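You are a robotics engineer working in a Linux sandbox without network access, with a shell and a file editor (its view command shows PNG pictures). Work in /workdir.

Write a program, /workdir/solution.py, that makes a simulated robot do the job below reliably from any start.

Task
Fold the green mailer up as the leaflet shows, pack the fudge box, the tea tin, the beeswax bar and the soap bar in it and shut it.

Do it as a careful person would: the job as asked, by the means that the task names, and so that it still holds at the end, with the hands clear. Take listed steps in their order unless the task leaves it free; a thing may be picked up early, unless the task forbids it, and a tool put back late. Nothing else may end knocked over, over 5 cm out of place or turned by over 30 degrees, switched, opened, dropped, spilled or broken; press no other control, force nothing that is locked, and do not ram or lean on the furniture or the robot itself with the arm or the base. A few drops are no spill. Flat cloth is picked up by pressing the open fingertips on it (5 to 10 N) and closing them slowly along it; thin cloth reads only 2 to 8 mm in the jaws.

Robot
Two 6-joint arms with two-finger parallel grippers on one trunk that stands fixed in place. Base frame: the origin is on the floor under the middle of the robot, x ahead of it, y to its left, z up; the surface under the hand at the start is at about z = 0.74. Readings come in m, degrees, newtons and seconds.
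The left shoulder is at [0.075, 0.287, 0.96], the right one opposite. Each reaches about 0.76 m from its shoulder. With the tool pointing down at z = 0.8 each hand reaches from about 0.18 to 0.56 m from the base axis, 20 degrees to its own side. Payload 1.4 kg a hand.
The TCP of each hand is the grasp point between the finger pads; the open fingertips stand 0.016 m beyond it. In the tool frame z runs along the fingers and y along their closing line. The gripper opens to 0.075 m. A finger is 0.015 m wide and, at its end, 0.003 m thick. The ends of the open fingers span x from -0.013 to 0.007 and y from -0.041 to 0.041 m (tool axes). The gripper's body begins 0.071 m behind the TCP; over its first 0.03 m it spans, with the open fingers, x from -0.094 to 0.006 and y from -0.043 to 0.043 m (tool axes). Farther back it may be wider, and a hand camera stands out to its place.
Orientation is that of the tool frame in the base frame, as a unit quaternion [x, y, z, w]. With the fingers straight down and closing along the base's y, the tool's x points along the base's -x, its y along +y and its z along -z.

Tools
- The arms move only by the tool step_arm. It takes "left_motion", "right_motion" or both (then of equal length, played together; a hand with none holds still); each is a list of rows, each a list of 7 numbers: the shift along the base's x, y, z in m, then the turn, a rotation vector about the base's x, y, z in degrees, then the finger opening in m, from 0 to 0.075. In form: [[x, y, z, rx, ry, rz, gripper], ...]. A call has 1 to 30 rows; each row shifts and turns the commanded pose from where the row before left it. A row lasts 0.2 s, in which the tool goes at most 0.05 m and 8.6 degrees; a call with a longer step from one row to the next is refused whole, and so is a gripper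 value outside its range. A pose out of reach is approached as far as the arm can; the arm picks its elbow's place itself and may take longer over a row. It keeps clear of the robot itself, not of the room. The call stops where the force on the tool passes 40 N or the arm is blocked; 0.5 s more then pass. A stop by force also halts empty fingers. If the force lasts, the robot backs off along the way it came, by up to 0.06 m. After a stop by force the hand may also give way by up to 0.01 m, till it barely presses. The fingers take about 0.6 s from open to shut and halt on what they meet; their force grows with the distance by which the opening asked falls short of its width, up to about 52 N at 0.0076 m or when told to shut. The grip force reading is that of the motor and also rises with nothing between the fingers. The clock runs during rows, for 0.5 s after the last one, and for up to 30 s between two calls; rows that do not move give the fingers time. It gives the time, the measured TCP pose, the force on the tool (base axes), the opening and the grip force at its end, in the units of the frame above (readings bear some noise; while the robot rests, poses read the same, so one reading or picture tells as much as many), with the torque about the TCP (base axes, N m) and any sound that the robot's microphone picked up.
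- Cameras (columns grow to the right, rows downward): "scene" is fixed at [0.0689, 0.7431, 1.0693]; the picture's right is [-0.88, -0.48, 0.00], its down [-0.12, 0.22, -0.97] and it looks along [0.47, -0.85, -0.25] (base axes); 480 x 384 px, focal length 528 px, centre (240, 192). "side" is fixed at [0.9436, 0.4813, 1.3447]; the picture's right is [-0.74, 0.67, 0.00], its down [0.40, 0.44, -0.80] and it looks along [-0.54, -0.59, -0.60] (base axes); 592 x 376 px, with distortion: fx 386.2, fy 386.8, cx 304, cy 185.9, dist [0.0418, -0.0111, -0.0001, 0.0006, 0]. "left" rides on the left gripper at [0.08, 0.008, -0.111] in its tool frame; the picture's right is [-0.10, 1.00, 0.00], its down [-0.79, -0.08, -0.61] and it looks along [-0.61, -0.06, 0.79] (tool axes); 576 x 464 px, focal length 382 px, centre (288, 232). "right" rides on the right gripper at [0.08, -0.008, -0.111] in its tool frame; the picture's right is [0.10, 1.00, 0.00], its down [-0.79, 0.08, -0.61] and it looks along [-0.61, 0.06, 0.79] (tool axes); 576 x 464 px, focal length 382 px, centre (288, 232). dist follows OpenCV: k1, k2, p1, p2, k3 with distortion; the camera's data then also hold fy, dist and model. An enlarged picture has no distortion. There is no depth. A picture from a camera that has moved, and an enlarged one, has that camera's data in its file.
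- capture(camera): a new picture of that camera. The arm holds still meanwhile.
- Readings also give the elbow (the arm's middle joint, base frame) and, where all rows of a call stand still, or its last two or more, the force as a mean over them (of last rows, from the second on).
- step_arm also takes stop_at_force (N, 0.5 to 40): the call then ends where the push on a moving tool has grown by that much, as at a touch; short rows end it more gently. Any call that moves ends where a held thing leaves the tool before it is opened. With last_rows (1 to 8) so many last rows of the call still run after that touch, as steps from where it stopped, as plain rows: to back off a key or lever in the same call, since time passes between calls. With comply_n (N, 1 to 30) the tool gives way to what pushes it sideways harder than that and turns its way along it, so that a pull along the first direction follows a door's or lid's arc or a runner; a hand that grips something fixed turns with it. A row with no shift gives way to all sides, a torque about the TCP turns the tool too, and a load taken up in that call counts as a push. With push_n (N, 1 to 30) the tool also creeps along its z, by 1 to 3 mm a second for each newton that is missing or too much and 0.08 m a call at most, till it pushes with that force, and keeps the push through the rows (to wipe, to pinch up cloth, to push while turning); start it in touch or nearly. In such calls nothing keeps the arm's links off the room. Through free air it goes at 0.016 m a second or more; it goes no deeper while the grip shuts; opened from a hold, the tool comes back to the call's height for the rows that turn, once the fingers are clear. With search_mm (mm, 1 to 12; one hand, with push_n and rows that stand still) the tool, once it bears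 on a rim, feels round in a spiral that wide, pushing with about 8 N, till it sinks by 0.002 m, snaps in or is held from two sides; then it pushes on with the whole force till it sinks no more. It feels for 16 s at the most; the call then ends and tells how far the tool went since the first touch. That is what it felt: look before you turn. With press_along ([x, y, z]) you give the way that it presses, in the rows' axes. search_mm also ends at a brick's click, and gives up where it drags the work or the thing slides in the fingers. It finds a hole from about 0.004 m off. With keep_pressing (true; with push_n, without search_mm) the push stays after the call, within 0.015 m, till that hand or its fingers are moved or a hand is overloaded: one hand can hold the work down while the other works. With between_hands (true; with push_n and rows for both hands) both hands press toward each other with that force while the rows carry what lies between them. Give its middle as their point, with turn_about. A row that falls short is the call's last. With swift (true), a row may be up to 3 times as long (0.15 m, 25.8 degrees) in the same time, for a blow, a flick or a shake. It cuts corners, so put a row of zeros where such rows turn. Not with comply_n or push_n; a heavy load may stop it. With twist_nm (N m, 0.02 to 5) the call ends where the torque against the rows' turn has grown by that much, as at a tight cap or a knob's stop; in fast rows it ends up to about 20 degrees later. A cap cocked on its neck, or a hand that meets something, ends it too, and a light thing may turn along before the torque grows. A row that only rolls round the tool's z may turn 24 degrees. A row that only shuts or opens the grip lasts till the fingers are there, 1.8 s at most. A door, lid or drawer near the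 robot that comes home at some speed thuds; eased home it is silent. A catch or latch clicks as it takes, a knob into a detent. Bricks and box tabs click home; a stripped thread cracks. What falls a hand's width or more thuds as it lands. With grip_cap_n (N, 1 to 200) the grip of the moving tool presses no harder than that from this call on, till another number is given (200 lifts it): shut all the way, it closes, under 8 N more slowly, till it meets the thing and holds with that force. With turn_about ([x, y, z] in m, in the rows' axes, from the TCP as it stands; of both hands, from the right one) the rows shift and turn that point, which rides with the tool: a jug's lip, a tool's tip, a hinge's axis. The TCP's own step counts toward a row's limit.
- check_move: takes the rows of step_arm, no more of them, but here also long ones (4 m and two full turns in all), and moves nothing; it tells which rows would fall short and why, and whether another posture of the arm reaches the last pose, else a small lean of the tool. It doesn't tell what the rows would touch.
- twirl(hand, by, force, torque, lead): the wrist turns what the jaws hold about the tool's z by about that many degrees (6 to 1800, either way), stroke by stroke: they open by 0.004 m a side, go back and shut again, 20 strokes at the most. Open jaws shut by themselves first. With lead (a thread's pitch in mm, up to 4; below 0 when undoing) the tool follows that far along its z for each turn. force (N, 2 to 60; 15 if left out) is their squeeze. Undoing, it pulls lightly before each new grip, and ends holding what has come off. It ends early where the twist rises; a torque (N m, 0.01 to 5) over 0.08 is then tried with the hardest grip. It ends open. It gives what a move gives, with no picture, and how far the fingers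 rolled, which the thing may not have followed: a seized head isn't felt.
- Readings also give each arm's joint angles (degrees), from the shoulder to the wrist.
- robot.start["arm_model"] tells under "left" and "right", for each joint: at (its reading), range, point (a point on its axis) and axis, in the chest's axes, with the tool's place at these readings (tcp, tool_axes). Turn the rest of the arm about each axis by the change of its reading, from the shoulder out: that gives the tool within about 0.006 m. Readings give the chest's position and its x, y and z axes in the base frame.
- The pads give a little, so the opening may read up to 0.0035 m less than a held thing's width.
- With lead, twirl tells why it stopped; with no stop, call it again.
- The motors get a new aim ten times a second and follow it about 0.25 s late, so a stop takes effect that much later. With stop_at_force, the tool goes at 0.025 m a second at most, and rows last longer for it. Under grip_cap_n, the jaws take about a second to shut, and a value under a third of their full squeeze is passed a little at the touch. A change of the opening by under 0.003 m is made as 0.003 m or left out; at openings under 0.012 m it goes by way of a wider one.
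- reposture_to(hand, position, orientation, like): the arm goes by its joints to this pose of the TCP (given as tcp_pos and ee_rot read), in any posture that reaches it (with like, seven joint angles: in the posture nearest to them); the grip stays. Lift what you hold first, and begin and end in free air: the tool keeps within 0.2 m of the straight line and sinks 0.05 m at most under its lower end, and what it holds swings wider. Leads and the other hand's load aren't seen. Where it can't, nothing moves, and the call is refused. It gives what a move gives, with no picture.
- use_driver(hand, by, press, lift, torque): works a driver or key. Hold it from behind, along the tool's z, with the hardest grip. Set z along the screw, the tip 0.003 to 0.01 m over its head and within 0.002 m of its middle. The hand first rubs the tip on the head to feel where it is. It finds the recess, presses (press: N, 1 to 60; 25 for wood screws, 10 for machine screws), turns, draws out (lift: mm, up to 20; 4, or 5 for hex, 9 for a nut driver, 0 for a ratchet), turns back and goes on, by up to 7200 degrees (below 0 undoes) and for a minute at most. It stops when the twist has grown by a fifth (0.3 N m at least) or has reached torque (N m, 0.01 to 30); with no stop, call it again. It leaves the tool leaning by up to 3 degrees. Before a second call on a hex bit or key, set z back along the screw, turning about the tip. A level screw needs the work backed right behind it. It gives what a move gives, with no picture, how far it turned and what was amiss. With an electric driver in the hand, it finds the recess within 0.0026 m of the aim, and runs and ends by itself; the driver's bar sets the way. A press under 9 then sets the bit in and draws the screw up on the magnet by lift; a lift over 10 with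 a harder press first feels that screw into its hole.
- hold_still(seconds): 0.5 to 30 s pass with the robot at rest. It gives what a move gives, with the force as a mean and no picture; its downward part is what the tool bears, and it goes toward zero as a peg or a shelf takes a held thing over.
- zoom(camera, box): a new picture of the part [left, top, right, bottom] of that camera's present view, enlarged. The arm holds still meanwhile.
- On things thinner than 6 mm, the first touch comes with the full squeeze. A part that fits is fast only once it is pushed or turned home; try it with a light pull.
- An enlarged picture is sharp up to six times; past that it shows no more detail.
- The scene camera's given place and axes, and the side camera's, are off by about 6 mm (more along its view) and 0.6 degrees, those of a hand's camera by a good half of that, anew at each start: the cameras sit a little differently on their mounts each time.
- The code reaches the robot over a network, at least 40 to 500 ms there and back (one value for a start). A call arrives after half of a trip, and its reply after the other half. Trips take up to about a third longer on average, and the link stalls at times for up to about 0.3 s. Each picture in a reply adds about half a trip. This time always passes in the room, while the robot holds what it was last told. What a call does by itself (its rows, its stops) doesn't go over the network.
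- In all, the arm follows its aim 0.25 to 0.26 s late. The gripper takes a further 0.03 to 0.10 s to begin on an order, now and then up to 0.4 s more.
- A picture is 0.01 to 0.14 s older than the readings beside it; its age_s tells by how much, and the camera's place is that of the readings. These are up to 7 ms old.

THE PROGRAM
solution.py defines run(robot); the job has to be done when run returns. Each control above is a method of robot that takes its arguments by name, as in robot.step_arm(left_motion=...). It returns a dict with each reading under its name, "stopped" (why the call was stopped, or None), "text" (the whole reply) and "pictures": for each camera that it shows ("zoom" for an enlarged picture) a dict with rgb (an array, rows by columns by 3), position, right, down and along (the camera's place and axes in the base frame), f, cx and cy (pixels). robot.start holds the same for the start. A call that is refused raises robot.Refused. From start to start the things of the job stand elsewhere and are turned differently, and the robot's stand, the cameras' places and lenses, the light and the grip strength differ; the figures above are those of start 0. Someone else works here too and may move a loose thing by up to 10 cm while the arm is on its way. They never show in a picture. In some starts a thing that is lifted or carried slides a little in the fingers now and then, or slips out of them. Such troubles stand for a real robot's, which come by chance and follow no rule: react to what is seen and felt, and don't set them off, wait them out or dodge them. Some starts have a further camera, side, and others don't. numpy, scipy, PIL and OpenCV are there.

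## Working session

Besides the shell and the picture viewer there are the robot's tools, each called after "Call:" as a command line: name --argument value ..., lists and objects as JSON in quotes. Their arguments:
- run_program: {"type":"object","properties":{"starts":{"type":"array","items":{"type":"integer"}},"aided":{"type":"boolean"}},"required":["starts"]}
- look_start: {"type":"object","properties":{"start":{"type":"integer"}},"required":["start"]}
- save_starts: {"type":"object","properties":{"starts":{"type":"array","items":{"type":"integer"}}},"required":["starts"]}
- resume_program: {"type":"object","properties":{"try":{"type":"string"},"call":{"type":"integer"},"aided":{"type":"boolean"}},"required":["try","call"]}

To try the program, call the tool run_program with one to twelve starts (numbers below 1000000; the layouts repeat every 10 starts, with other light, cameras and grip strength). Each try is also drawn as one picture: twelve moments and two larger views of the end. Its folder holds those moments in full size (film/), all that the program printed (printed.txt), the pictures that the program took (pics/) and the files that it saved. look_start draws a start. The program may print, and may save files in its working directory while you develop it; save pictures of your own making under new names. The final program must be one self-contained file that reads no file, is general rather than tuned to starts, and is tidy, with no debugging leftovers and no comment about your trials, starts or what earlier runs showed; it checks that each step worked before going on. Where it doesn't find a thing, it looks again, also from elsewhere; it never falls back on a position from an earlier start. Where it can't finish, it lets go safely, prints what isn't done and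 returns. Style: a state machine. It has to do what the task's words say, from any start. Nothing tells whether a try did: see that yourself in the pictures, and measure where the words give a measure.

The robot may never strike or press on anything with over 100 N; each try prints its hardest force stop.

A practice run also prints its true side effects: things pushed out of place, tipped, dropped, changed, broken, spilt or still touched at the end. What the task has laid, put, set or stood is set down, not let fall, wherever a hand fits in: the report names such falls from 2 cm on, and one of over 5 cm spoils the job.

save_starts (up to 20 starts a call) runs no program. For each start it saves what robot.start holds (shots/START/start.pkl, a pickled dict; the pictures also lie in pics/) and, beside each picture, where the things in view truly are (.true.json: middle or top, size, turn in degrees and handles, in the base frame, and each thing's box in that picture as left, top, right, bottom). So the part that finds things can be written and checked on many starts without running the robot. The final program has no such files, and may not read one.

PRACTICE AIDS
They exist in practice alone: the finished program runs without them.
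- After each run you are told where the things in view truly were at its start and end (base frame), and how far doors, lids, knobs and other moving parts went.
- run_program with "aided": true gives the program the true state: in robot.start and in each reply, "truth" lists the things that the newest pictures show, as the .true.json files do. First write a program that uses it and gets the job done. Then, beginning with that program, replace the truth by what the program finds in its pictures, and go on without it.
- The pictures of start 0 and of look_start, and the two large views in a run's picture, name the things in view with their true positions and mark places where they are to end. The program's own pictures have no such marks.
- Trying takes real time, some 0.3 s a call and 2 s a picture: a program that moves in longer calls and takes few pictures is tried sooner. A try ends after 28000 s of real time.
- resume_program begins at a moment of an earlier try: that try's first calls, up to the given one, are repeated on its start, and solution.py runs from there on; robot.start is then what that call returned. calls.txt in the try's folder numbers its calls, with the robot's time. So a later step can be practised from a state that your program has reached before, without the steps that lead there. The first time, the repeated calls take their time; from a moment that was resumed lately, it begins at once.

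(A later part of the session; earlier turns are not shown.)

Call:
run_program --starts '[83,81,86,89]' --aided true

```text
start 83: the program ran to its end; ended at 1060 s after 632 calls; force stops 0; side effects: none; picture: runs/105_start83/film.png
truly, at the start (base frame, m): green mailer middle [0.398, 0.118, 0.741], turned -80.0 degrees; fudge box middle [0.35, 0.486, 0.749], turned 34.0 degrees; green mailer inside top [0.401, 0.119, 0.743], turned -80.0 degrees; tea tin middle [0.515, 0.473, 0.749], turned 61.0 degrees; beeswax bar middle [0.485, -0.253, 0.748], turned 49.0 degrees; soap bar middle [0.577, -0.142, 0.749], turned 143.0 degrees; green mailer left front ear middle [0.279, 0.234, 0.741], turned to -0.0 degrees (shut 90.0, open 0.0); green mailer left outer wall middle [0.374, 0.256, 0.741], turned to 0.0 degrees (shut 90.0, open 0.0); green mailer left wall top middle [0.368, 0.29, 0.741], turned to 0.0 degrees (shut 90.0, open 0.0); green mailer left inner wall middle [0.362, 0.324, 0.741], turned to 0.0 degrees (shut 90.0, open 0.0); green mailer front wall middle [0.301, 0.101, 0.741], turned to 0.0 degrees (shut 90.0, open 0.0); green mailer left back ear middle [0.47, 0.267, 0.741], turned to 0.0 degrees (shut 90.0, open 0.0); green mailer back wall middle [0.494, 0.135, 0.741], turned to -0.0 degrees (shut 90.0, open 0.0); green mailer left lid wing middle [0.57, 0.27, 0.741], turned to 0.0 degrees (shut 90.0, open 0.0); green mailer right front ear middle [0.325, -0.031, 0.741], turned to -0.0 degrees (shut 90.0, open 0.0); green mailer right outer wall middle [0.421, -0.02, 0.741], turned to 0.0 degrees (shut 90.0, open 0.0)
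truly, at the end (base frame, m): green mailer middle [0.374, 0.003, 0.741], turned -92.0 degrees; fudge box middle [0.358, 0.064, 0.752], turned -2.0 degrees; green mailer inside top [0.378, 0.003, 0.743], turned -92.0 degrees; tea tin middle [0.358, -0.002, 0.752], turned -1.0 degrees; beeswax bar middle [0.414, 0.0, 0.751], turned 89.0 degrees; soap bar middle [0.356, -0.058, 0.752], turned 179.0 degrees; green mailer left wall top middle [0.378, 0.108, 0.805], turned to 88.3 degrees (shut 90.0, open 0.0); green mailer right wall top middle [0.371, -0.102, 0.805], turned to 88.2 degrees (shut 90.0, open 0.0); green mailer left front ear middle [0.341, 0.109, 0.772], turned to 89.6 degrees (shut 90.0, open 0.0); green mailer left outer wall middle [0.378, 0.111, 0.773], turned to 89.6 degrees (shut 90.0, open 0.0); green mailer left lid wing middle [0.377, 0.1, 0.779], turned to 89.1 degrees (shut 90.0, open 0.0); green mailer left inner wall middle [0.377, 0.104, 0.774], turned to 91.1 degrees (shut 90.0, open 0.0); green mailer right front ear middle [0.334, -0.101, 0.772], turned to 89.6 degrees (shut 90.0, open 0.0); green mailer right outer wall middle [0.371, -0.106, 0.773], turned to 89.6 degrees (shut 90.0, open 0.0); green mailer right lid wing middle [0.371, -0.095, 0.779], turned to 89.1 degrees (shut 90.0, open 0.0); green mailer right inner wall middle [0.371, -0.099, 0.774], turned to 91.2 degrees (shut 90.0, open 0.0)
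truly, parts that move: green mailer left front ear turns from 90 (shut) to 0 (open) degrees: -0 at the start, -36.1 to 156.7 on the way, 89.6 at the end; green mailer left outer wall turns from 90 (shut) to 0 (open) degrees: 0 at the start, 0 to 90.4 on the way, 89.6 at the end; green mailer left wall top turns from 90 (shut) to 0 (open) degrees: 0 at the start, 0 to 97.7 on the way, 88.3 at the end; green mailer left inner wall turns from 90 (shut) to 0 (open) degrees: 0 at the start, 0 to 108 on the way, 91.1 at the end; green mailer front wall turns from 90 (shut) to 0 (open) degrees: 0 at the start, 0 to 132.2 on the way, 89.3 at the end; green mailer left back ear turns from 90 (shut) to 0 (open) degrees: 0 at the start, -17.3 to 148.4 on the way, 89.6 at the end; green mailer back wall turns from 90 (shut) to 0 (open) degrees: -0 at the start, -0 to 92 on the way, 90.8 at the end; green mailer left lid wing turns from 90 (shut) to 0 (open) degrees: 0 at the start, -1.9 to 163.9 on the way, 89.1 at the end

start 81: the program ran to its end; ended at 1134 s after 661 calls; force stops 0; side effects: none; picture: runs/105_start81/film.png
truly, at the start (base frame, m): green mailer middle [0.408, 0.135, 0.741], turned -72.0 degrees; fudge box middle [0.324, 0.438, 0.749], turned 4.0 degrees; green mailer inside top [0.412, 0.136, 0.743], turned -72.0 degrees; tea tin middle [0.622, 0.458, 0.749], turned -130.0 degrees; beeswax bar middle [0.415, -0.176, 0.748], turned -4.0 degrees; soap bar middle [0.662, -0.046, 0.749], turned 76.0 degrees; green mailer right front ear middle [0.358, -0.023, 0.741], turned to -0.0 degrees (shut 90.0, open 0.0); green mailer front wall middle [0.315, 0.105, 0.741], turned to 0.0 degrees (shut 90.0, open 0.0); green mailer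 left front ear middle [0.274, 0.233, 0.741], turned to -0.0 degrees (shut 90.0, open 0.0); green mailer left outer wall middle [0.365, 0.268, 0.741], turned to 0.0 degrees (shut 90.0, open 0.0); green mailer left wall top middle [0.354, 0.301, 0.741], turned to 0.0 degrees (shut 90.0, open 0.0); green mailer left inner wall middle [0.343, 0.334, 0.741], turned to 0.0 degrees (shut 90.0, open 0.0); green mailer right outer wall middle [0.451, 0.002, 0.741], turned to 0.0 degrees (shut 90.0, open 0.0); green mailer right wall top middle [0.462, -0.031, 0.741], turned to 0.0 degrees (shut 90.0, open 0.0); green mailer left back ear middle [0.458, 0.293, 0.741], turned to 0.0 degrees (shut 90.0, open 0.0); green mailer right inner wall middle [0.473, -0.064, 0.741], turned to 0.0 degrees (shut 90.0, open 0.0)
truly, at the end (base frame, m): green mailer middle [0.378, -0.008, 0.741], turned -90.0 degrees; fudge box middle [0.363, 0.052, 0.752], turned 0.0 degrees; green mailer inside top [0.382, -0.008, 0.743], turned -90.0 degrees; tea tin middle [0.365, -0.011, 0.752], turned 178.0 degrees; beeswax bar middle [0.421, -0.018, 0.751], turned 89.0 degrees; soap bar middle [0.36, -0.07, 0.752], turned 0.0 degrees; green mailer left wall top middle [0.378, 0.098, 0.805], turned to 88.9 degrees (shut 90.0, open 0.0); green mailer right wall top middle [0.378, -0.113, 0.805], turned to 87.6 degrees (shut 90.0, open 0.0); green mailer left front ear middle [0.341, 0.098, 0.772], turned to 89.6 degrees (shut 90.0, open 0.0); green mailer right front ear middle [0.341, -0.113, 0.772], turned to 89.6 degrees (shut 90.0, open 0.0); green mailer left outer wall middle [0.378, 0.101, 0.773], turned to 89.6 degrees (shut 90.0, open 0.0); green mailer right outer wall middle [0.378, -0.116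, 0.773], turned to 89.6 degrees (shut 90.0, open 0.0); green mailer left lid wing middle [0.378, 0.09, 0.779], turned to 89.1 degrees (shut 90.0, open 0.0); green mailer right lid wing middle [0.378, -0.105, 0.779], turned to 89.1 degrees (shut 90.0, open 0.0); green mailer left inner wall middle [0.378, 0.094, 0.774], turned to 90.4 degrees (shut 90.0, open 0.0); green mailer right inner wall middle [0.378, -0.109, 0.774], turned to 91.8 degrees (shut 90.0, open 0.0)
truly, parts that move: green mailer right front ear turns from 90 (shut) to 0 (open) degrees: -0 at the start, -36.3 to 147.8 on the way, 89.6 at the end; green mailer front wall turns from 90 (shut) to 0 (open) degrees: 0 at the start, 0 to 122.5 on the way, 89.3 at the end; green mailer left front ear turns from 90 (shut) to 0 (open) degrees: -0 at the start, -36.9 to 155.9 on the way, 89.6 at the end; green mailer left outer wall turns from 90 (shut) to 0 (open) degrees: 0 at the start, 0 to 90.4 on the way, 89.6 at the end; green mailer left wall top turns from 90 (shut) to 0 (open) degrees: 0 at the start, -0.1 to 98 on the way, 88.9 at the end; green mailer left inner wall turns from 90 (shut) to 0 (open) degrees: 0 at the start, -0.1 to 107.5 on the way, 90.4 at the end; green mailer right outer wall turns from 90 (shut) to 0 (open) degrees: 0 at the start, 0 to 90.5 on the way, 89.6 at the end; green mailer right wall top turns from 90 (shut) to 0 (open) degrees: 0 at the start, -0.1 to 89.8 on the way, 87.6 at the end

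start 86: the program ran to its end; ended at 1208 s after 644 calls; force stops 0; side effects: gift mailer front is still touched; picture: runs/105_start86/film.png
truly, at the start (base frame, m): green mailer middle [0.464, -0.091, 0.741], turned -24.0 degrees; fudge box middle [0.485, 0.286, 0.749], turned 89.0 degrees; green mailer inside top [0.466, -0.087, 0.743], turned -24.0 degrees; tea tin middle [0.335, 0.156, 0.749], turned 124.0 degrees; beeswax bar middle [0.448, -0.435, 0.748], turned 170.0 degrees; soap bar middle [0.571, -0.41, 0.749], turned 138.0 degrees; green mailer left inner wall middle [0.273, -0.007, 0.741], turned to 0.0 degrees (shut 90.0, open 0.0); green mailer left wall top middle [0.304, -0.021, 0.741], turned to 0.0 degrees (shut 90.0, open 0.0); green mailer left back ear middle [0.38, 0.052, 0.741], turned to 0.0 degrees (shut 90.0, open 0.0); green mailer left outer wall middle [0.336, -0.035, 0.741], turned to 0.0 degrees (shut 90.0, open 0.0); green mailer left front ear middle [0.302, -0.125, 0.741], turned to -0.0 degrees (shut 90.0, open 0.0); green mailer left lid wing middle [0.432, 0.137, 0.741], turned to 0.0 degrees (shut 90.0, open 0.0); green mailer front wall middle [0.425, -0.18, 0.741], turned to 0.0 degrees (shut 90.0, open 0.0); green mailer back wall middle [0.504, -0.001, 0.741], turned to -0.0 degrees (shut 90.0, open 0.0); green mailer lid middle [0.542, 0.087, 0.741], turned to 0.0 degrees (shut 90.0, open 0.0); green mailer right front ear middle [0.549, -0.234, 0.741], turned to -0.0 degrees (shut 90.0, open 0.0)
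truly, at the end (base frame, m): green mailer middle [0.409, 0.0, 0.742], turned -93.0 degrees; fudge box middle [0.495, 0.427, 0.749], turned 17.0 degrees; green mailer inside top [0.413, -0.001, 0.743], turned -93.0 degrees; tea tin middle [0.375, 0.427, 0.749], turned -156.0 degrees; beeswax bar middle [0.448, -0.435, 0.748], turned 170.0 degrees; soap bar middle [0.571, -0.41, 0.749], turned 138.0 degrees; green mailer right front ear middle [0.369, -0.104, 0.771], turned to 89.6 degrees (shut 90.0, open 0.0); green mailer front wall middle [0.344, 0.003, 0.773], turned to 91.2 degrees (shut 90.0, open 0.0); green mailer left front ear middle [0.378, 0.112, 0.771], turned to 78.3 degrees (shut 90.0, open 0.0); green mailer right inner wall middle [0.405, -0.102, 0.774], turned to 90.8 degrees (shut 90.0, open 0.0); green mailer right wall top middle [0.405, -0.105, 0.805], turned to 88.5 degrees (shut 90.0, open 0.0); green mailer right outer wall middle [0.405, -0.109, 0.773], turned to 89.6 degrees (shut 90.0, open 0.0); green mailer left back ear middle [0.457, 0.118, 0.773], turned to 59.2 degrees (shut 90.0, open 0.0); green mailer left lid wing middle [0.487, 0.117, 0.871], turned to 0.1 degrees (shut 90.0, open 0.0); green mailer left outer wall middle [0.415, 0.139, 0.744], turned to 4.7 degrees (shut 90.0, open 0.0); green mailer left inner wall middle [0.418, 0.2, 0.771], turned to -0.1 degrees (shut 90.0, open 0.0)
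truly, parts that move: green mailer left inner wall turns from 90 (shut) to 0 (open) degrees: 0 at the start, -0.9 to 14 on the way, -0.1 at the end; green mailer left wall top turns from 90 (shut) to 0 (open) degrees: 0 at the start, 0 to 69.3 on the way, 35.5 at the end; green mailer left back ear turns from 90 (shut) to 0 (open) degrees: 0 at the start, -17.4 to 144.6 on the way, 59.2 at the end; green mailer left outer wall turns from 90 (shut) to 0 (open) degrees: 0 at the start, 0 to 26.7 on the way, 4.7 at the end; green mailer left front ear turns from 90 (shut) to 0 (open) degrees: -0 at the start, -36.6 to 156.4 on the way, 78.3 at the end; green mailer left lid wing turns from 90 (shut) to 0 (open) degrees: 0 at the start, 0 to 0.1 on the way, 0.1 at the end; green mailer front wall turns from 90 (shut) to 0 (open) degrees: 0 at the start, 0 to 135.1 on the way, 91.2 at the end; green mailer back wall turns from 90 (shut) to 0 (open) degrees: -0 at the start, -0 to 91.6 on the way, 88 at the end

start 89: the program ran to its end; ended at 1331 s after 785 calls; force stops 0; side effects: none; picture: runs/105_start89/film.png
truly, at the start (base frame, m): green mailer middle [0.428, 0.058, 0.741], turned 146.0 degrees; fudge box middle [0.338, 0.342, 0.749], turned -99.0 degrees; green mailer inside top [0.426, 0.054, 0.743], turned 146.0 degrees; tea tin middle [0.544, 0.437, 0.749], turned 77.0 degrees; beeswax bar middle [0.429, -0.282, 0.748], turned -104.0 degrees; soap bar middle [0.54, -0.233, 0.749], turned 55.0 degrees; green mailer lid middle [0.32, -0.104, 0.741], turned to -0.0 degrees (shut 90.0, open 0.0); green mailer tuck flap middle [0.268, -0.181, 0.741], turned to -0.0 degrees (shut 90.0, open 0.0); green mailer back wall middle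 [0.374, -0.024, 0.741], turned to -0.0 degrees (shut 90.0, open 0.0); green mailer left lid wing middle [0.419, -0.172, 0.741], turned to 0.0 degrees (shut 90.0, open 0.0); green mailer right lid wing middle [0.219, -0.038, 0.741], turned to 0.0 degrees (shut 90.0, open 0.0); green mailer right wall top middle [0.283, 0.155, 0.741], turned to 0.0 degrees (shut 90.0, open 0.0); green mailer right outer wall middle [0.312, 0.136, 0.741], turned to 0.0 degrees (shut 90.0, open 0.0); green mailer right inner wall middle [0.255, 0.174, 0.741], turned to 0.0 degrees (shut 90.0, open 0.0); green mailer left back ear middle [0.486, -0.098, 0.741], turned to 0.0 degrees (shut 90.0, open 0.0); green mailer right back ear middle [0.262, 0.053, 0.741], turned to 0.0 degrees (shut 90.0, open 0.0)
truly, at the end (base frame, m): green mailer middle [0.415, 0.039, 0.741], turned -84.0 degrees; fudge box middle [0.433, 0.104, 0.752], turned -175.0 degrees; green mailer inside top [0.419, 0.039, 0.743], turned -84.0 degrees; tea tin middle [0.404, 0.034, 0.752], turned 7.0 degrees; beeswax bar middle [0.461, 0.04, 0.751], turned -84.0 degrees; soap bar middle [0.447, -0.027, 0.752], turned 10.0 degrees; green mailer left lid wing middle [0.401, 0.136, 0.821], turned to 88.2 degrees (shut 90.0, open 0.0); green mailer left wall top middle [0.404, 0.144, 0.805], turned to 87.8 degrees (shut 90.0, open 0.0); green mailer left front ear middle [0.368, 0.14, 0.771], turned to 89.6 degrees (shut 90.0, open 0.0); green mailer left outer wall middle [0.404, 0.147, 0.773], turned to 89.6 degrees (shut 90.0, open 0.0); green mailer left inner wall middle [0.404, 0.14, 0.774], turned to 91.5 degrees (shut 90.0, open 0.0); green mailer tuck flap middle [0.346, 0.032, 0.862], turned to 58.2 degrees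 (shut 90.0, open 0.0); green mailer left back ear middle [0.44, 0.147, 0.771], turned to 89.6 degrees (shut 90.0, open 0.0); green mailer right lid wing middle [0.421, -0.059, 0.821], turned to 88.2 degrees (shut 90.0, open 0.0); green mailer lid middle [0.425, 0.04, 0.84], turned to 56.1 degrees (shut 90.0, open 0.0); green mailer right wall top middle [0.425, -0.066, 0.805], turned to 87.2 degrees (shut 90.0, open 0.0)
truly, parts that move: green mailer lid turns from 90 (shut) to 0 (open) degrees: -0 at the start, -3.6 to 88.1 on the way, 56.1 at the end; green mailer tuck flap turns from 90 (shut) to 0 (open) degrees: -0 at the start, -6.1 to 146.3 on the way, 58.2 at the end; green mailer back wall turns from 90 (shut) to 0 (open) degrees: -0 at the start, -0 to 92 on the way, 91.2 at the end; green mailer left lid wing turns from 90 (shut) to 0 (open) degrees: 0 at the start, -3.8 to 163.4 on the way, 88.2 at the end; green mailer right lid wing turns from 90 (shut) to 0 (open) degrees: 0 at the start, -4.8 to 160.6 on the way, 88.2 at the end; green mailer right wall top turns from 90 (shut) to 0 (open) degrees: 0 at the start, 0 to 90.9 on the way, 87.2 at the end; green mailer right outer wall turns from 90 (shut) to 0 (open) degrees: 0 at the start, 0 to 90.4 on the way, 89.6 at the end; green mailer right inner wall turns from 90 (shut) to 0 (open) degrees: 0 at the start, 0 to 124.3 on the way, 92.2 at the end
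```

```bash
cd /workdir; ./lb 105 170 | uniq | grep -v 'blank \[\|^ scan\|^ place_blank@[0-9]*$'
```

```text
# 105_start81
 wake@0 calibrate@3
 calibrate@30
 calibrate@59 find_goods@59
 find_goods@75 clear_table@75,90,106,123,134,153 place_blank@153
 recalibrate@200 start_front@230
 [272] stopped in row 5 (right hand): the held thing left the tool (reset) [0.7, -0.4, 1.5] [-0.1, 0.6, 1.4]
 [273] stopped in row 1 (right hand): the held thing left the tool (reset) [0.1, -0.2, -0.8] [-1.1, -0.7, 1.0]
 [284] stopped in row 19 (right hand): the arm was blocked (reset) [-1.2, -0.1, -0.2] [2.6, 0.6, 5.1]
!! start front: the arm stopped short: stopped in row 19 (right hand): th
 start_front@284
 [287] JUMP green mailer 28 6
 raise_front@295,315 raise_back@315,339 fold_ears@339,367,394 roll_sides@394,415
 [427] JUMP green mailer 20 0
 [429] stopped in row 9 (right hand): the held thing left the tool (reset) [1.3, 0.0, 1.1] [1.4, 0.8, 0.1]
 [435] stopped in row 7 (right hand): the held thing left the tool (reset) [-1.3, -0.3, 0.1] [-0.4, -1.2, -0.2]
 [438] JUMP green mailer 20 -1
 roll_sides@447
 [469] JUMP green mailer 25 2
 roll_sides@477 pack@477,499
 [500] JUMP green mailer 18 0 travel
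 pack@518,549,565 start_tuck@569,586 start_wings@586,605 finish_wings@605,621 shut_lid@621,661
END fudg [-60 -15 11] t0; tea [ 3 -13 11] t0; bees [10 43 10] t0; soap [ 62 -18 11] t0; leaf [-190 511 132] t0; {'RfE': 90, 'front': 89, 'LfE': 90, 'Louter': 90, 'Ltop': 

# 105_start83
 wake@0 calibrate@3
 calibrate@32 find_goods@32
 find_goods@50 clear_table@50,69,90 place_blank@90
 recalibrate@137 start_front@165
 [187] stopped in row 5 (right hand): the held thing left the tool (reset) [5.9, -1.9, 0.9] [-0.1, -0.4, 1.3]
 start_front@205 raise_front@205,226 raise_back@226,253 fold_ears@253,280,311 roll_sides@311,332
 [346] JUMP green mailer 26 -1
 [348] stopped in row 7 (right hand): the held thing left the tool (reset) [-0.5, -0.5, 0.8] [-0.2, -0.4, -0.9]
 [356] JUMP green mailer 18 -1
 roll_sides@366
 [390] JUMP green mailer 23 1
 roll_sides@399 pack@399,421,444,484,502 start_tuck@505,524 start_wings@524,544 finish_wings@544,562 shut_lid@562
 [579] stopped in row 3 (right hand): the held thing left the tool (reset) [0.8, -0.3, -0.7] [-0.5, 0.6, 1.8]
 [580] stopped in row 2 (right hand): the held thing left the tool (reset) [1.3, 0.0, 1.3] [-6.4, -0.8, -0.4]
 [581] stopped in row 2 (right hand): the held thing left the tool (reset) [0.3, -0.6, 0.1] [-0.4, 0.6, 0.3]
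 [582] stopped in row 2 (right hand): the held thing left the tool (reset) [-0.2, -0.5, 0.5] [0.5, 0.1, -0.2]
!! shut lid: the fingers keep losing touch
 shut_lid@582,632
END fudg [-60 -18 11] t0; tea [ 6 -16 11] t0; bees [ 2 40 10] t0; soap [ 62 -16 11] t0; {'LfE': 90, 'Louter': 90, 'Ltop': 88, 'Linner': 91, 'front': 89, 'LbE': 90, 'back'

# 105_start86
 wake@0 calibrate@3
 calibrate@37 find_goods@37
 find_goods@55 clear_table@55,72,87 place_blank@87
 recalibrate@202 start_front@231
 [254] stopped in row 5 (right hand): the held thing left the tool (reset) [-1.1, 1.5, 1.2] [-0.5, -0.1, 0.5]
 start_front@272 raise_front@272,289 raise_back@289,314 fold_ears@314,340,368 roll_sides@368,389
 [401] JUMP green mailer 24 1
 [410] JUMP green mailer 19 0
 roll_sides@420
 [452] stopped in row 14 (left hand): the arm was blocked (reset) [0.0, 0.1, 2.1] [-0.9, 0.1, 0.4]
!! roll sides: the arm stopped short: stopped in row 14 (left hand): the 
 roll_sides@454
 [500] stopped in row 14 (left hand): the arm was blocked (reset) [0.5, 0.7, 2.8] [-0.6, 0.3, 0.7]
!! roll sides: the arm stopped short: stopped in row 14 (left hand): the 
 roll_sides@502
 [547] stopped in row 14 (left hand): the arm was blocked (reset) [0.1, 0.9, 3.2] [0.1, -0.8, 0.3]
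!! roll sides: the arm stopped short: stopped in row 14 (left hand): the 
 roll_sides@549
 [595] stopped in row 14 (left hand): the arm was blocked (reset) [-0.2, 1.0, 2.5] [-1.1, 0.4, 0.1]
!! roll sides: the arm stopped short: stopped in row 14 (left hand): the 
 roll_sides@597
 [642] stopped in row 14 (left hand): the arm was blocked (reset) [0.8, 0.7, 3.0] [-0.7, -0.3, 0.5]
!! roll sides: the arm stopped short: stopped in row 14 (left hand): the 
STOPPED at roll_sides

# 105_start89
 wake@0 calibrate@3
 calibrate@36 find_goods@36
 find_goods@52 clear_table@52,74,88,102 place_blank@102
 recalibrate@215 start_front@245,282 raise_front@282,302 raise_back@302,328 fold_ears@328,353,380 roll_sides@380,400
 [410] stopped in row 13 (right hand): the held thing left the tool (reset) [0.1, -0.5, 0.3] [-1.3, -0.2, -0.4]
 [413] JUMP green mailer 21 0
 [415] stopped in row 4 (right hand): the held thing left the tool (reset) [0.5, -0.2, -0.4] [-0.1, -0.3, 0.1]
 [423] JUMP green mailer 19 -1
 roll_sides@432
 [457] JUMP green mailer 21 1
 roll_sides@465 pack@465,487,516,549,563,575,597 start_tuck@601,620 start_wings@620,639 finish_wings@639
 [650] JUMP green mailer 20 0
 finish_wings@655 shut_lid@655
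 [682] JUMP green mailer 21 2
 [683] JUMP green mailer 36 0
 [688] JUMP green mailer 68 1
 shut_lid@693,719,742,763
STOPPED at shut_lid
```

```bash
cd /workdir; cat dev/h_fold.py | sed -n 300,501p
```

```text
        now, rest = mailer.angles[name], springback(most)
        rig.travel({arm: raised(withdrawn(push(now, 0.015), 0.06), 0.03)})
        rig.move({arm: withdrawn(push(now, 0.012), 0.04)}, 0.15, rest=2)
        rig.settle(arm, within=0.003)
        rig.move({arm: push(now, 0.008)}, 0.08)
        for part in np.linspace(now, most, 9).reshape(3, 3):
            rig.move({arm: [push(angle, before=now / 0.565 + 8) for angle in part]}, 0.1)
        rig.move({arm: [push(angle, before=most) for angle in np.linspace(most, rest, 5)] + [push(rest - 5, 0.01)]}, 0.1)
        rig.move({arm: raised(withdrawn(push(rest - 5, 0.012), 0.06), 0.05)}, 0.15, rest=0)
        self.mailer = mailer.bent({name: rest})

    def fold_ears(self, arm, walls):
        other = self.rig.other(arm)
        self.hold(other, 38, 8, 90, 25, -10, 18, 0.1)
        for wall in walls:
            self.fold_ear(arm, wall)
        self.rig.travel({arm: self.lookout(arm)})
        self.let_go(other, 0.1)

    def curled(self, arm, outer, roll):
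        """The mailer with an outer wall at an angle, and its inner wall rolled over it by another."""
        top = np.interp(roll, [0, 20, 110, 180], [0, 10, 100, 90])
        return self.mailer.rocked(0).bent({arm.name + " outer": outer, arm.name + " top": top, arm.name + " inner": roll - top})

    def rolling(self, arm, outer, roll, reach=45, bank=45.0, off=0.0, force=0.0, drag=0.0, tilt=0.0, along=16, clear=5):
        """One fingertip `reach` along a side flap's inner wall, on its outer face; the other stays `clear` of the outer wall."""
        mailer = self.curled(arm, outer, roll).rocked(tilt)
        flap, axes = mailer.flap(arm.name + " inner"), mailer.flap(arm.name + " outer", 0).axes @ turn(X, -bank)
        tip, push = flap @ vec(along * MM, reach * MM, -CARD / 2 - off * MM), flap.axes @ vec(0, drag, force)
        gap = max(SIDE_X + CARD / 2 + clear * MM - abs((mailer.frame.inverse() @ tip)[0]), 0) / np.cos(np.radians(bank))
        frame = Frame(tip + gap / 2 * axes[:, 1], axes @ aim(0, np.interp(along, [-8, 16], [24, 36])))
        return Stop(frame, gap, push, np.cross(tip - frame.origin, push))

    def front_pinch(self, arm, grip, angle=85, tilt=0.0, down=0.0):
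        return pinching(self.mailer.rocked(tilt), arm, angle, 55, 38, 25, grip, 0.012 * down * (angle > 88), down)

    def raise_side(self, arm, tilt=25):
        """Tilt the mailer by its front wall with the other hand, put a finger under the side flap and swing that up."""
        rig, other = self.rig, self.rig.other(arm)

        def under(reach, off, outer=0, tilt=tilt, along=-25):
            return self.rolling(arm, outer, outer, reach, off=off, tilt=tilt, along=along)

        def held(angle=85, tilt=0.0, down=0.0):
            return self.front_pinch(other, SHUT, angle, tilt, down)

        rig.travel({arm: raised(under(95, 0), 0.06)})
        rig.pinch({other: self.front_pinch(other, 0.04, self.mailer.angles["front"])})
        rig.move({arm: under(90, 8)}, 0.15, rest=2)
        rig.settle(arm, within=0.003)
        rig.move({other: [held(86, tilt / 2), held(87, tilt)]}, 0.08, rest=2)
        rig.move({arm: [under(75, 28), under(40, 28)]}, 0.08)
        rig.move({other: [held(86, tilt / 2), held(), held(down=10)],
                  arm: [under(39, 22, 6, tilt / 2, -20), under(37, 15, 12, 0, -15), under(37, 12, 14, 0, -15)]}, 0.06, rest=2)
        rig.move({arm: [self.rolling(arm, outer, 16, 35, off=4, force=1.2, along=along) for outer, along in ((30, -8), (45, 0))]}, 0.08)
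        rig.move({other: [held(88, down=11), held(91, down=12)],
                  arm: [self.rolling(arm, outer, 16, 38, off=4, force=1.2, along=along) for outer, along in ((60, 8), (75, 16))]}, 0.08)
        rig.move({arm: self.rolling(arm, 87, 18, 38, off=3, force=1.2)}, 0.08)
        self.mailer = self.mailer.bent({"front": 89})

    def lower_side(self, arm):
        """Let a side flap sink back; it stays off the table."""
        rig = self.rig
        rig.move({arm: [self.rolling(arm, 65, 10, 44, off=4), self.rolling(arm, 45, 5, 44, off=6), self.rolling(arm, 30, 0, 50, off=12),
                        self.rolling(arm, 30, 0, 85, off=15)]}, 0.1, rest=0)
        self.mailer = self.curled(arm, 38, 5)

    def back_pinch(self, arm, grip, wall=92, ear=90, down=0.0, clear=False):
        mailer = self.mailer.rocked(0).bent({"back": wall, arm.name + " back ear": ear})
        frame = mailer.flap(arm.name + " back ear") @ Frame((0.039, 0.046, 0), turn(X, -90) @ turn(Y, 52) @ aim(0))
        return loaded(frame, grip, -down * Z, [(mailer.flap("back"), 0.03)]) if clear else Stop(frame, grip, -down * Z)

    def hold_back_wall(self, arm):
        """Pull the back wall upright by an ear, and press that ear on the floor."""
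        rig, wall, ear = self.rig, self.mailer.angles["back"], self.mailer.angles[arm.name + " back ear"]
        rig.pinch({arm: self.back_pinch(arm, 0.04, wall, ear)}, rise=0.02)
        rig.move({arm: [self.back_pinch(arm, SHUT, (wall + 90) / 2, (ear + 90) / 2, 1), self.back_pinch(arm, SHUT, down=2),
                        self.back_pinch(arm, SHUT, down=12)]}, 0.08, rest=2)
        self.mailer = self.mailer.bent({"back": 88, arm.name + " back ear": 90})

    def begin_roll(self, arm):
        """Swing a raised side flap up against the ears; returns the rest of the way for rolling it."""
        rig, (outer, top, inner) = self.rig, (self.mailer.angles[f"{arm.name} {part}"] for part in ("outer", "top", "inner"))
        if top + inner < 85:
            roll = max(top + inner - 8, 0)
            rig.travel({arm: raised(self.rolling(arm, outer - 3, roll, 85, off=15), 0.03)})
            rig.move({arm: [self.rolling(arm, outer - 3, roll, reach, off=14) for reach in (80, 38)]}, 0.1, rest=2)
            rig.move({arm: [self.rolling(arm, max(angle, outer), roll + more * (1 - roll / 100), 38, 45, 3, force)
                            for angle, more, force in ((50, 10, 0.7), (70, 16, 1), (88, 22, 1.2), (90, 42, 1.4), (90, 60, 1.7))]}, 0.08)
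            return [pose for pose in ROLL if pose[0] > 65 + 0.4 * roll]
        spot = self.cupping(arm, outer, 55, OPEN, 6) if outer < 75 else self.astride(arm, 0.035)
        rig.travel({arm: raised(withdrawn(spot, 0.07), 0.02)})
        rig.move({arm: withdrawn(spot, 0.06)}, 0.1, rest=2)
        rig.settle(arm, within=0.003)
        rig.move({arm: spot}, 0.08)
        if outer >= 75:
            return []
        rig.move({arm: [self.cupping(arm, (outer + 88) / 2, 48, OPEN, 0, 3), self.cupping(arm, 88, 35, 0.07, 0, 6)]}, 0.08)
        return ROLL_AGAIN

    def cupping(self, arm, outer, bank, gap, off, force=0.0):
        """One fingertip on a side flap's outer wall, the other above its curled inner wall."""
        flap, lying = (self.mailer.rocked(0).flap(arm.name + " outer", angle) for angle in (outer, 0))
        axes, tip = lying.axes @ turn(X, -bank), flap @ vec(0.016, 0.038, -CARD / 2 - (2 + off) * MM)
        frame, push = Frame(tip - gap / 2 * axes[:, 1], axes @ aim(0, 36)), force * flap.axes[:, 2]
        return Stop(frame, gap, push, np.cross(tip - frame.origin, push))

    def astride(self, arm, gap, lean=36, height=17, force=0.0, aside=0):
        """A finger on each side of a double wall; leaning far, the hand's body bears on the wall's ridge with `force`."""
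        floor = self.mailer.rocked(0)
        tips = floor.frame @ (vec(-arm.side * (105.2 + aside), 18, height) * MM)
        frame = Stop(Frame(tips, floor.flap(arm.name + " outer", 0).axes @ aim(0, lean))).frame
        return Stop(frame, gap, -force * Z, np.cross(frame.axes @ BODY_EDGE, -force * Z))

    def carry(self, place):
        """Slide the mailer to a place with both hands, as they hold it."""
        motion = place @ self.mailer.rocked(0).frame.inverse()
        self.rig.move({arm: Stop(motion @ arm.goal, SHUT, *arm.load.reshape(2, 3)) for arm in self.rig.arms.values()}, 0.06)
        self.mailer = Mailer(place, self.mailer.angles)

    def press_tabs(self, arm, clicks):
        """Keep a double wall shut with the fingers and press on its ridge, till `clicks` have been heard.

        The first side's ridge is stiffer, and is level only after a harder press.
        """
        rig = self.rig
        rig.move({arm: self.astride(arm, SHUT)}, rest=4)
        self.carry(PRESS_PLACE)
        for force, gap in ((23, 0.0095), (28, 0.0095), (29, 0.009), (29, 0.0105), (30, 0.0095)):
            if rig.clicks >= clicks and (self.locked or force > 28):
                break
            rig.move({arm: self.astride(arm, gap)}, rest=3)
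            rig.move({arm: [self.astride(arm, gap, 48, 17, 2), self.astride(arm, gap, 48, 15, force)]}, 0.06, rest=4)
            rig.move({arm: [self.astride(arm, gap, 48, 15), self.astride(arm, gap, height=12)]}, 0.12)
            rig.move({arm: self.astride(arm, SHUT, height=12)}, rest=3)
        self.carry(LID_PLACE if self.locked else ROLL_PLACE)

    def end_roll(self, arm, way):
        """Roll the inner wall down and lock both its tabs; a wall that stays loose is given room to spring back."""
        rig, clicks = self.rig, self.rig.clicks + 2
        try:
            if way:
                rig.move({arm: [self.rolling(arm, 90, *pose, 0.9 * pose[0] / pose[1], 2.5 * (pose[0] > 120)) for pose in way]}, 0.08)
                if np.linalg.norm(arm.tip.origin - arm.goal.origin) > 0.03:
                    raise Trouble("the inner wall has not rolled in")
            self.press_tabs(arm, clicks)
        finally:
            free = self.astride(arm, OPEN, height=32, aside=16)
            if rig.clicks >= clicks:
                free = self.astride(arm, 0.03)
                self.locked |= {"front", "back"} | {f"{arm.name} {part}" for part in ("front ear", "back ear", "outer", "top", "inner")}
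                self.mailer = self.mailer.rocked(0).bent(dict.fromkeys(self.locked, 90))
            if arm.load.any():
                rig.move({arm: Stop(arm.tip)}, 0.1)
            rig.move({arm: Stop(arm.goal, max(arm.gap, 0.03))}, rest=2)
            rig.move({arm: [free, raised(withdrawn(free, 0.03), 0.05)]}, 0.08, rest=0)

    def release(self, arm):
        """Unload a pinch, open it and draw the hand out."""
        spot = arm.goal
        self.rig.move({arm: Stop(spot, SHUT)}, rest=2)
        self.rig.move({arm: Stop(spot, 0.03)}, rest=3)
        self.rig.move({arm: raised(withdrawn(Stop(spot, 0.03), 0.045), 0.025)}, 0.15, rest=0)

    def square_up(self, place):
        """Slide the mailer to a place by its front wall."""
        arm = self.rig.left if self.mailer.frame.origin[1] + 0.002 * wrap(self.mailer.frame.yaw + 90) > 0 else self.rig.right
        angle = self.mailer.angles["front"]
        self.rig.pinch({arm: self.front_pinch(arm, 0.04, angle)})
        self.mailer = Mailer(place, self.mailer.angles)
        self.rig.move({arm: self.front_pinch(arm, SHUT, angle)}, 0.05, rest=2)
        self.release(arm)

    def roll_side(self, arm):
        """Raise a side's outer wall, roll its inner wall in and lock it.

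        Till the first side is locked the back wall leans out, and the other hand has to hold it upright.
        """
        rig, other, angles = self.rig, self.rig.other(arm), self.mailer.angles
        first, lying = not self.locked, angles[arm.name + " outer"] < 25
        if lying:
            self.raise_side(arm)
        if lying and first:
            self.lower_side(arm)
            return self.release(other)
        if first:
            self.hold_back_wall(other)
            way = self.begin_roll(arm)
            rig.move({other: self.back_pinch(other, SHUT, 88, down=5, clear=True)}, 0.08)
        elif lying:
            way = ROLL
            rig.move({arm: [self.rolling(arm, 90, roll, 38, 45, 3, force) for roll, force in ((42, 1.4), (60, 1.7))],
                      other: [self.front_pinch(other, SHUT, 89, down=10)] * 2}, 0.08)
        else:
            rig.pinch({other: self.front_pinch(other, 0.04, angles["front"])})
            rig.move({other: self.front_pinch(other, SHUT, 89, down=10)}, 0.08)
            way = self.begin_roll(arm)
        self.end_roll(arm, way)
        if first:
            rig.move({other: self.back_pinch(other, SHUT, 88, 78, down=6)}, 0.08)
        self.release(other)
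```

```bash
cd /workdir; cat dev/j_lid.py dev/l_job.py
```

```text
# ---------------------------------------------------------------- the lid

class Closer(Folder):
    def tuck_pinch(self, arm, tuck, lid, grip, down=0.0, most=0):
        mailer = self.mailer.rocked(0).bent({"lid": lid, "tuck": tuck})
        flap, moment = mailer.flap("tuck"), resistance("tuck", tuck, most) / 2 * (down > 0)
        frame = flap @ Frame((-arm.side * 0.062, 0.036, 0), turn(X, -90) @ aim(90 - 90 * arm.side, 55))
        return loaded(frame, grip, mailer.frame.axes @ vec(0, max(moment - 0.1, 0) / 0.13, -down), [(flap, moment)])

    def start_tuck(self, most=97):
        """Pinch the tuck flap and bend it forward, pressing down the lid so that the box stays put."""
        rig, arms, lid, now = self.rig, self.rig.arms.values(), self.mailer.angles["lid"], self.mailer.angles["tuck"]
        rig.pinch({arm: self.tuck_pinch(arm, now, lid, 0.04) for arm in arms}, 0.02, 0.035, 0)
        for way in ([(8, 4), (20, 7)], [(35, 8), (50, 9)], [(70, 10)], [(85, 11)], [(most, 12)]):
            rig.move({arm: [self.tuck_pinch(arm, max(tuck, now), -3, SHUT, down) for tuck, down in way] for arm in arms}, 0.08, rest=2)
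            self.mailer = self.mailer.bent({"lid": 0, "tuck": max(springback(way[-1][0]), now)})
        back = (80, 8), (65, 4), (springback(most) + 1, 0.1)
        rig.move({arm: [self.tuck_pinch(arm, tuck, -1, SHUT, down, most) for tuck, down in back] for arm in arms}, 0.08, rest=2)
        self.drop_ears()

    def straddling(self, name, angle, along, reach, bank, heading, lean, off=0.0, clear=0.0, force=0.0, down=0.0):
        """One fingertip on a lid flap's outer face, the other behind the lid."""
        mailer = self.mailer.rocked(0).bent({name: angle})
        flap, flush = mailer.flap(name), mailer.flap(name, 0)
        axes, push = flush.axes @ turn(X, -90 - bank), force * flap.axes[:, 2]
        tip = flap @ vec(along * MM, reach * MM, -CARD / 2 - off * MM)
        gap = max((flush.inverse() @ tip)[2] + CARD / 2 + clear * MM, 0) / np.cos(np.radians(bank))
        frame = Frame(tip - gap / 2 * (flush.axes @ turn(X, -bank))[:, 2], axes @ aim(heading, lean))
        return Stop(frame, gap, push - down * Z, np.cross(tip - frame.origin, push))

    def wing_pinch(self, arm, angle, grip=SHUT):
        mailer = self.mailer.rocked(0).bent({arm.name + " wing": angle})
        return Stop(mailer.flap(arm.name + " wing") @ Frame((0.06, 0.033, 0), turn(X, -90) @ aim(0, -22)), grip)

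    def start_wings(self, most=106):
        """Pinch both wings and turn them forward; the last part one at a time, since the hands would meet."""
        rig, arms, rest = self.rig, self.rig.arms.values(), springback(most)

        def turned(arm, angle, before=0):
            flap = self.mailer.rocked(0).flap(arm.name + " wing", angle)
            return loaded(self.wing_pinch(arm, angle).frame, SHUT, -1.5 * Z, [(flap, resistance("wing", angle, before))])

        rig.pinch({arm: self.wing_pinch(arm, self.mailer.angles[arm.name + " wing"], 0.04) for arm in arms}, rise=0)
        for angles in ((10, 30), (45, 60), (74,)):
            rig.move({arm: [turned(arm, angle) for angle in angles] for arm in arms}, 0.1, rest=2)
        for arm in arms:
            rig.move({arm: [turned(arm, angle) for angle in (90, most)]}, 0.1, rest=2)
            rig.move({arm: [turned(arm, angle, most) for angle in (90, 74)]}, 0.1)
        rig.move({arm: turned(arm, rest, most) for arm in arms}, 0.1, rest=2)
        self.mailer = self.mailer.bent({arm.name + " wing": rest for arm in arms})
        rig.move({arm: self.wing_pinch(arm, rest, 0.03) for arm in arms}, 0.05, rest=3)
        rig.move({arm: withdrawn(self.wing_pinch(arm, rest, 0.03), 0.07) for arm in arms}, 0.12, rest=0)

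    def finish_wings(self, most=162):
        """Push both wings inward at once, and squeeze them toward the lid so that they spring back to square."""
        rig, arms = self.rig, self.rig.arms.values()

        def at(*poses):
            return {arm: [self.straddling(arm.name + " wing", angle, 72, reach, bank, 180, 35, *rest)
                          for angle, reach, bank, *rest in poses] for arm in arms}

        now = min(self.mailer.angles[arm.name + " wing"] for arm in arms)
        rig.travel({arm: way[0] for arm, way in at((now, 75, 8, 30, 8)).items()})
        rig.move(at((now, 40, 13, 10, 8)), 0.1, rest=2)
        rig.settle(*arms, within=0.003)
        for poses in ([(now, 42, 15, 1, 8), (max(now, 68), 42, 18, 2, 6, 1)], [(82, 42, 20, 2, 5, 2)], [(100, 42, 20, 2, 3, 3)],
                      [(120, 43, 18, 1, 0, 2)], [(142, 45, 12, 0, 0, 1)], [(most, 46, 3, 0, -1)]):
            rig.move(at(*poses), 0.06, rest=2)
        rig.move(at((140, 45, 12, 0, 2), (115, 43, 18, 2, 4), (90, 42, 18, 4, 6), (85, 42, 14, 14, 8)), 0.08)
        rig.move(at((85, 42, 8, 55, 8)), 0.12, rest=0)
        self.mailer = self.mailer.bent({arm.name + " wing": springback(most) for arm in arms})

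    def corner(self, lid, tuck=115, bank=28, off=0.0, clear=0.0, down=2.5):
        """The fingers astride the crease between the lid and the tuck flap."""
        self.mailer = self.mailer.bent({"lid": lid})
        return self.straddling("tuck", tuck, 20, 30, bank, 180, np.interp(lid, [5, 30], [52, 42]), off, clear, 0, down)

    def squeeze_tuck(self):
        """Push the tuck flap down and squeeze it, while the other hand holds an upright lid by its wing.

        The flap is bent no further than needed, since it is its spring that keeps the lid shut.
        """
        rig, arm, other = self.rig, self.rig.right, self.rig.left
        lid, tuck, wing = (self.mailer.angles[name] for name in ("lid", "tuck", "left wing"))
        prop, more = self.wing_pinch(other, wing, 0.04), 0
        if lid < 25:
            rig.pinch({other: prop}, rise=0)
            lever = self.mailer.flap("lid").origin - prop.frame.origin
            rig.move({other: Stop(prop.frame, SHUT, -4 * Z, np.cross(lever, -4 * Z))}, 0.05, rest=2)
        rig.travel({arm: raised(self.corner(lid, tuck, 12, 0, 8, 0), 0.045)})
        rig.move({arm: raised(self.corner(lid, tuck, 15, 0, 8, 0), 0.018)}, 0.1, rest=2)
        rig.settle(arm, within=0.002)
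        rig.move({arm: self.corner(lid, tuck, 16, 0, 8, 0.5)}, 0.06)
        for angle, bank, clear, down in ((68, 18, 8, 3), (85, 20, 6, 4.5), (98, 22, 3, 5), (108, 24, 1, 4.5), (115, 26, 0, 4)):
            rig.move({arm: self.corner(lid, max(angle, tuck), bank, 0, clear, down + more)}, 0.06, rest=2)
            more += np.clip((arm.tip.origin - arm.goal.origin)[2] / 0.004, -2, 2)
            if angle == 98 and lid < 25 and tuck < 65 and arm.push[2] > -2.5:
                raise Trouble("the finger has slid off the tuck flap")
        self.mailer = self.mailer.bent({"tuck": springback(122)})
        if lid < 25:
            rig.move({other: Stop(prop.frame, SHUT)}, 0.05)
            rig.move({other: Stop(prop.frame, 0.018)}, rest=3)
            rig.move({other: withdrawn(Stop(prop.frame), 0.07)}, 0.12, rest=0)
            rig.travel({other: self.lookout(other)})

    def shut_lid(self):
        """Swing the lid by its squeezed corner till the flaps are in the box, and press it home."""
        rig, arm = self.rig, self.rig.right
        self.squeeze_tuck()
        slips = rig.slips
        for angles in ((8,), (20, 30), (40, 50), (58,), (65,), (71,)):
            if angles[0] > self.mailer.angles["lid"]:
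                rig.move({arm: [self.corner(angle) for angle in angles]}, 0.06, rest=2)
            if rig.slips > slips and angles[0] < 65:
                raise Trouble("the tuck flap has slipped from the fingers")
        if (arm.tip.origin - arm.goal.origin)[2] > 0.012:
            raise Trouble("a flap has caught on a wall")
        rig.move({arm: [self.on_lid(73, 45, 0.04, 4), self.on_lid(74, 65, 0.04, 4), self.on_lid(75, 78, 0.03, 4)]}, 0.06, rest=2)
        self.press_home()

    def on_lid(self, lid, bank, gap, down):
        """One fingertip on the lid near its front edge."""
        mailer = self.mailer.rocked(0).bent({"lid": lid, "tuck": 95})
        flush = mailer.flap("tuck", 0)
        axes, tip = flush.axes @ turn(X, -90 - bank), flush @ vec(0.02, -0.027, -CARD / 2)
        return Stop(Frame(tip + gap / 2 * (flush.axes @ turn(X, -bank))[:, 2], axes @ aim(180, 42)), gap, -down * Z)

    def press_home(self):
        rig, arm = self.rig, self.rig.right
        for lid, down in ((80, 5), (85, 7), (90, 12), (90, 18)):
            rig.move({arm: self.on_lid(lid, lid + 6, 0.014, down)}, 0.05, rest=2)
        clear = self.on_lid(86, 92, 0.014, 0)
        rig.move({arm: [self.on_lid(90, 96, 0.014, 0), clear]}, 0.05, rest=2)
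        rig.move({arm: raised(clear, 0.08)}, 0.1, rest=0)
        self.mailer = self.mailer.bent({"lid": 90, "tuck": 90})

    def press_lid(self):
        """Press down a lid whose flaps are in the box already."""
        over = self.on_lid(75, 81, 0.014, 0)
        self.rig.travel({self.rig.right: raised(over, 0.05)})
        self.rig.move({self.rig.right: over}, 0.08)
        self.press_home()


# ---------------------------------------------------------------- the job

EARS = [f"{hand} {wall} ear" for hand in ("right", "left") for wall in ("back", "front")]
WALLS, SIDE_WALLS, WINGS = ["front", "back"], ["right outer", "left outer"], ["left wing", "right wing"]
DOUBTS = {"start_front": WALLS, "raise_front": WALLS, "raise_back": WALLS, "fold_ears": EARS,
          "roll_sides": SIDE_WALLS + WALLS, "pack": [], "start_tuck": [],
          "start_wings": WINGS, "finish_wings": WINGS, "shut_lid": ["lid"]}
PATIENCE = {"clear_table": 24, "place_blank": 26, "fold_ears": 8, "roll_sides": 10, "pack": 20, "shut_lid": 7}


class Job:
    """The state machine. A state looks whether its aim is met and names the next one; if not, it works and stays."""

    def __init__(self, robot):
        rig = self.rig = Rig(robot)
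        self.survey, self.shover, self.packer, self.folder = Survey(rig), Shover(rig), Packer(rig), Closer(rig)
        self.state, self.visits, self.shaken = "wake", Counter(), False

    @property
    def angles(self):
        return self.folder.mailer.angles

    def run(self):
        while self.state != "done" and self.visits[self.state] < PATIENCE.get(self.state, 5):
            self.visits[self.state] += 1
            self.step()
        if self.state != "done":
            with suppress(Trouble, self.rig.robot.Refused):
                self.let_go()
            print(f"Not done: gave up at '{self.state.replace('_', ' ')}'; that step and all later ones remain.")

    def step(self):
        try:
            if self.shaken:
                self.recover()
            self.state = getattr(self, self.state)()
        except (Trouble, self.rig.robot.Refused) as trouble:
            print(f"{self.state.replace('_', ' ')}: {trouble}")
            self.shaken = True

    def let_go(self):
        self.packer.give_up_hold()
        self.rig.back_off()
        self.wake()

    def recover(self):
        """After trouble: let go safely, stand back and look at the mailer anew."""
        self.let_go()
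        if self.state in DOUBTS:
            self.folder.observe(DOUBTS[self.state], (*SIDE, "scene"), rocking=self.state in ("start_front", "raise_front"))
        self.shaken = False

    def square_up(self, place):
        """Bring the mailer back before the robot if it has strayed; tells whether it had."""
        miss = self.folder.mailer.frame.minus(place)
        if abs(miss[0]) < 0.011 and abs(miss[1]) < 0.02 and abs(miss[5]) < 0.08:
            return False
        self.folder.stand_back()
        self.folder.square_up(place)
        self.folder.survey()
        return True

    def look_at_blank(self):
        """Find the flat blank in the scene camera's and both hands' pictures."""
        rig, arms = self.rig, self.rig.arms.values()
        self.folder.stand_back()
        views = {"scene": rig.watch("scene")} | {arm.name: rig.look(arm) for arm in arms}
        for name, view in views.items():
            if not self.survey.count(name):
                view.spread = np.repeat([0.02, 0.06] if name in SIDE else [0.01, 0.012], 3)
        rough, _ = search_blank(views.values())
        mailer, shares, _ = fit(list(views.values()), rough, (0.03, 0.03, 1e-6, 1e-6, 1e-6, 0.2), scales=(45,) + COARSE)
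        self.folder.confirm_sight(max(shares) > 0.4)
        self.folder.mailer = mailer
        return views

    def wake(self):
        self.folder.stand_back()
        for arm in self.rig.arms.values():
            self.rig.resume(arm, 0)
        return "calibrate"

    def calibrate(self):
        if min(map(self.survey.count, SIDE)) >= 4:
            return "find_goods"
        views = self.look_at_blank()
        self.survey.begin(self.folder.mailer)
        for name, view in views.items():
            self.survey.add(name, view)
        self.survey.solve()
        self.survey.tour(SURVEY_POSES[:5])
        self.folder.mailer = self.survey.solve()
        return "calibrate"

    def find_goods(self):
        missing = [good for good in self.packer.goods if not good.frame]
        if not missing:
            return "clear_table"
        self.packer.scan(missing)
        return "find_goods"

    def clear_table(self):
        packer = self.packer
        missing = [good for good in packer.goods if not good.frame]
        if missing:
            packer.scan(missing)
            return "clear_table"
        astray = [good for good in packer.goods if not packer.is_parked(good)]
        if not astray:
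            return "place_blank"
        packer.park(min(astray, key=lambda good: good.frame.origin[0]))
        return "clear_table"

    def place_blank(self):
        self.look_at_blank()
        frame = self.folder.mailer.frame
        miss = frame.minus(WORKPLACE.shifted(0.008 * X))
        if np.linalg.norm(miss[:2]) < 0.015 and abs(miss[5]) < 0.06:
            return "recalibrate"
        obstacles = [flat(good.frame.origin) for good in self.packer.goods]
        self.shover.shove(frame, self.shover.plan(frame, WORKPLACE.shifted(0.008 * X), obstacles))
        return "place_blank"

    def recalibrate(self):
        self.survey.begin(self.folder.mailer)
        self.survey.add("scene", self.rig.watch("scene", self.folder.mailer.corners()))
        self.survey.tour(SURVEY_POSES[4:])
        self.folder.mailer = self.survey.solve()
        return "start_front"

    def start_front(self):
        if self.angles["front"] > 50:
            return "raise_front"
        if np.linalg.norm(self.folder.mailer.rocked(0).frame.minus(WORKPLACE) * [1, 1, 0, 0, 0, 0.2]) > 0.045:
            return "place_blank"
        self.folder.start_front()
        self.folder.survey(("front", "back"), rocking=True)
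        return "start_front"

    def raise_front(self):
        if self.angles["front"] > 80:
            return "raise_back"
        self.folder.raise_front()
        self.folder.survey(("front", "back"), rocking=True)
        return "raise_front"

    def raise_back(self):
        if self.angles["back"] > 68:
            return "fold_ears"
        self.square_up(NEAR_PLACE)
        self.folder.raise_back()
        self.folder.survey(("back",))
        return "raise_back"

    def fold_ears(self):
        open_ears = [name for name in EARS if self.angles[name] < 68]
        if not open_ears:
            return "roll_sides"
        hand = open_ears[0].split()[0]
        self.square_up(WORKPLACE)
        self.folder.fold_ears(self.rig.arms[hand], [name.split()[1] for name in open_ears if hand in name])
        self.folder.survey([name for name in EARS if hand in name])
        return "fold_ears"

    def roll_sides(self):
        loose = [name for name in SIDE_WALLS if name not in self.folder.locked]
        if not loose:
            return "pack"
        self.square_up(ROLL_PLACE)
        self.folder.roll_side(self.rig.arms[loose[0].split()[0]])
        self.folder.survey((loose[0], *WALLS))
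        return "roll_sides"

    def pack(self):
        packer = self.packer
        self.square_up(LID_PLACE)
        packer.inspect(self.folder.survey(), self.folder.mailer)
        mailer = self.folder.mailer
        askew = [good for good in packer.goods if good.packed and good.frame and good.nudges < 2 and packer.is_askew(good, mailer)]
        waiting = [good for good in packer.goods if not good.packed]
        if askew:
            packer.nudge(askew[0], mailer)
        elif not waiting:
            return "start_tuck"
        elif not waiting[0].frame:
            packer.scan(waiting[:1])
        elif packer.can_pack(waiting[0]):
            packer.pack(waiting[0], mailer)
        else:
            packer.park(waiting[0])
        return "pack"

    def start_tuck(self):
        if self.angles["tuck"] > 40:
            return "start_wings"
        self.square_up(LID_PLACE)
        self.folder.start_tuck()
        self.folder.survey()
        return "start_tuck"

    def start_wings(self):
        if min(self.angles[hand + " wing"] for hand in SIDE) > 35:
            return "finish_wings"
        self.square_up(LID_PLACE)
        self.folder.start_wings()
        self.folder.survey(("left wing", "right wing"))
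        return "start_wings"

    def finish_wings(self):
        if min(self.angles[hand + " wing"] for hand in SIDE) > 76:
            return "shut_lid"
        self.square_up(LID_PLACE)
        self.folder.finish_wings()
        self.folder.survey(("left wing", "right wing"))
        return "finish_wings"

    def shut_lid(self):
        if self.angles["lid"] > 85:
            return "done"
        if self.angles["lid"] > 63:
            self.folder.press_lid()
        else:
            if self.angles["lid"] < 25:
                self.square_up(LID_PLACE)
            self.folder.shut_lid()
        self.folder.survey(("lid", "tuck"), cameras=(*SIDE, "scene"))
        return "shut_lid"


def run(robot):
    Job(robot).run()
```

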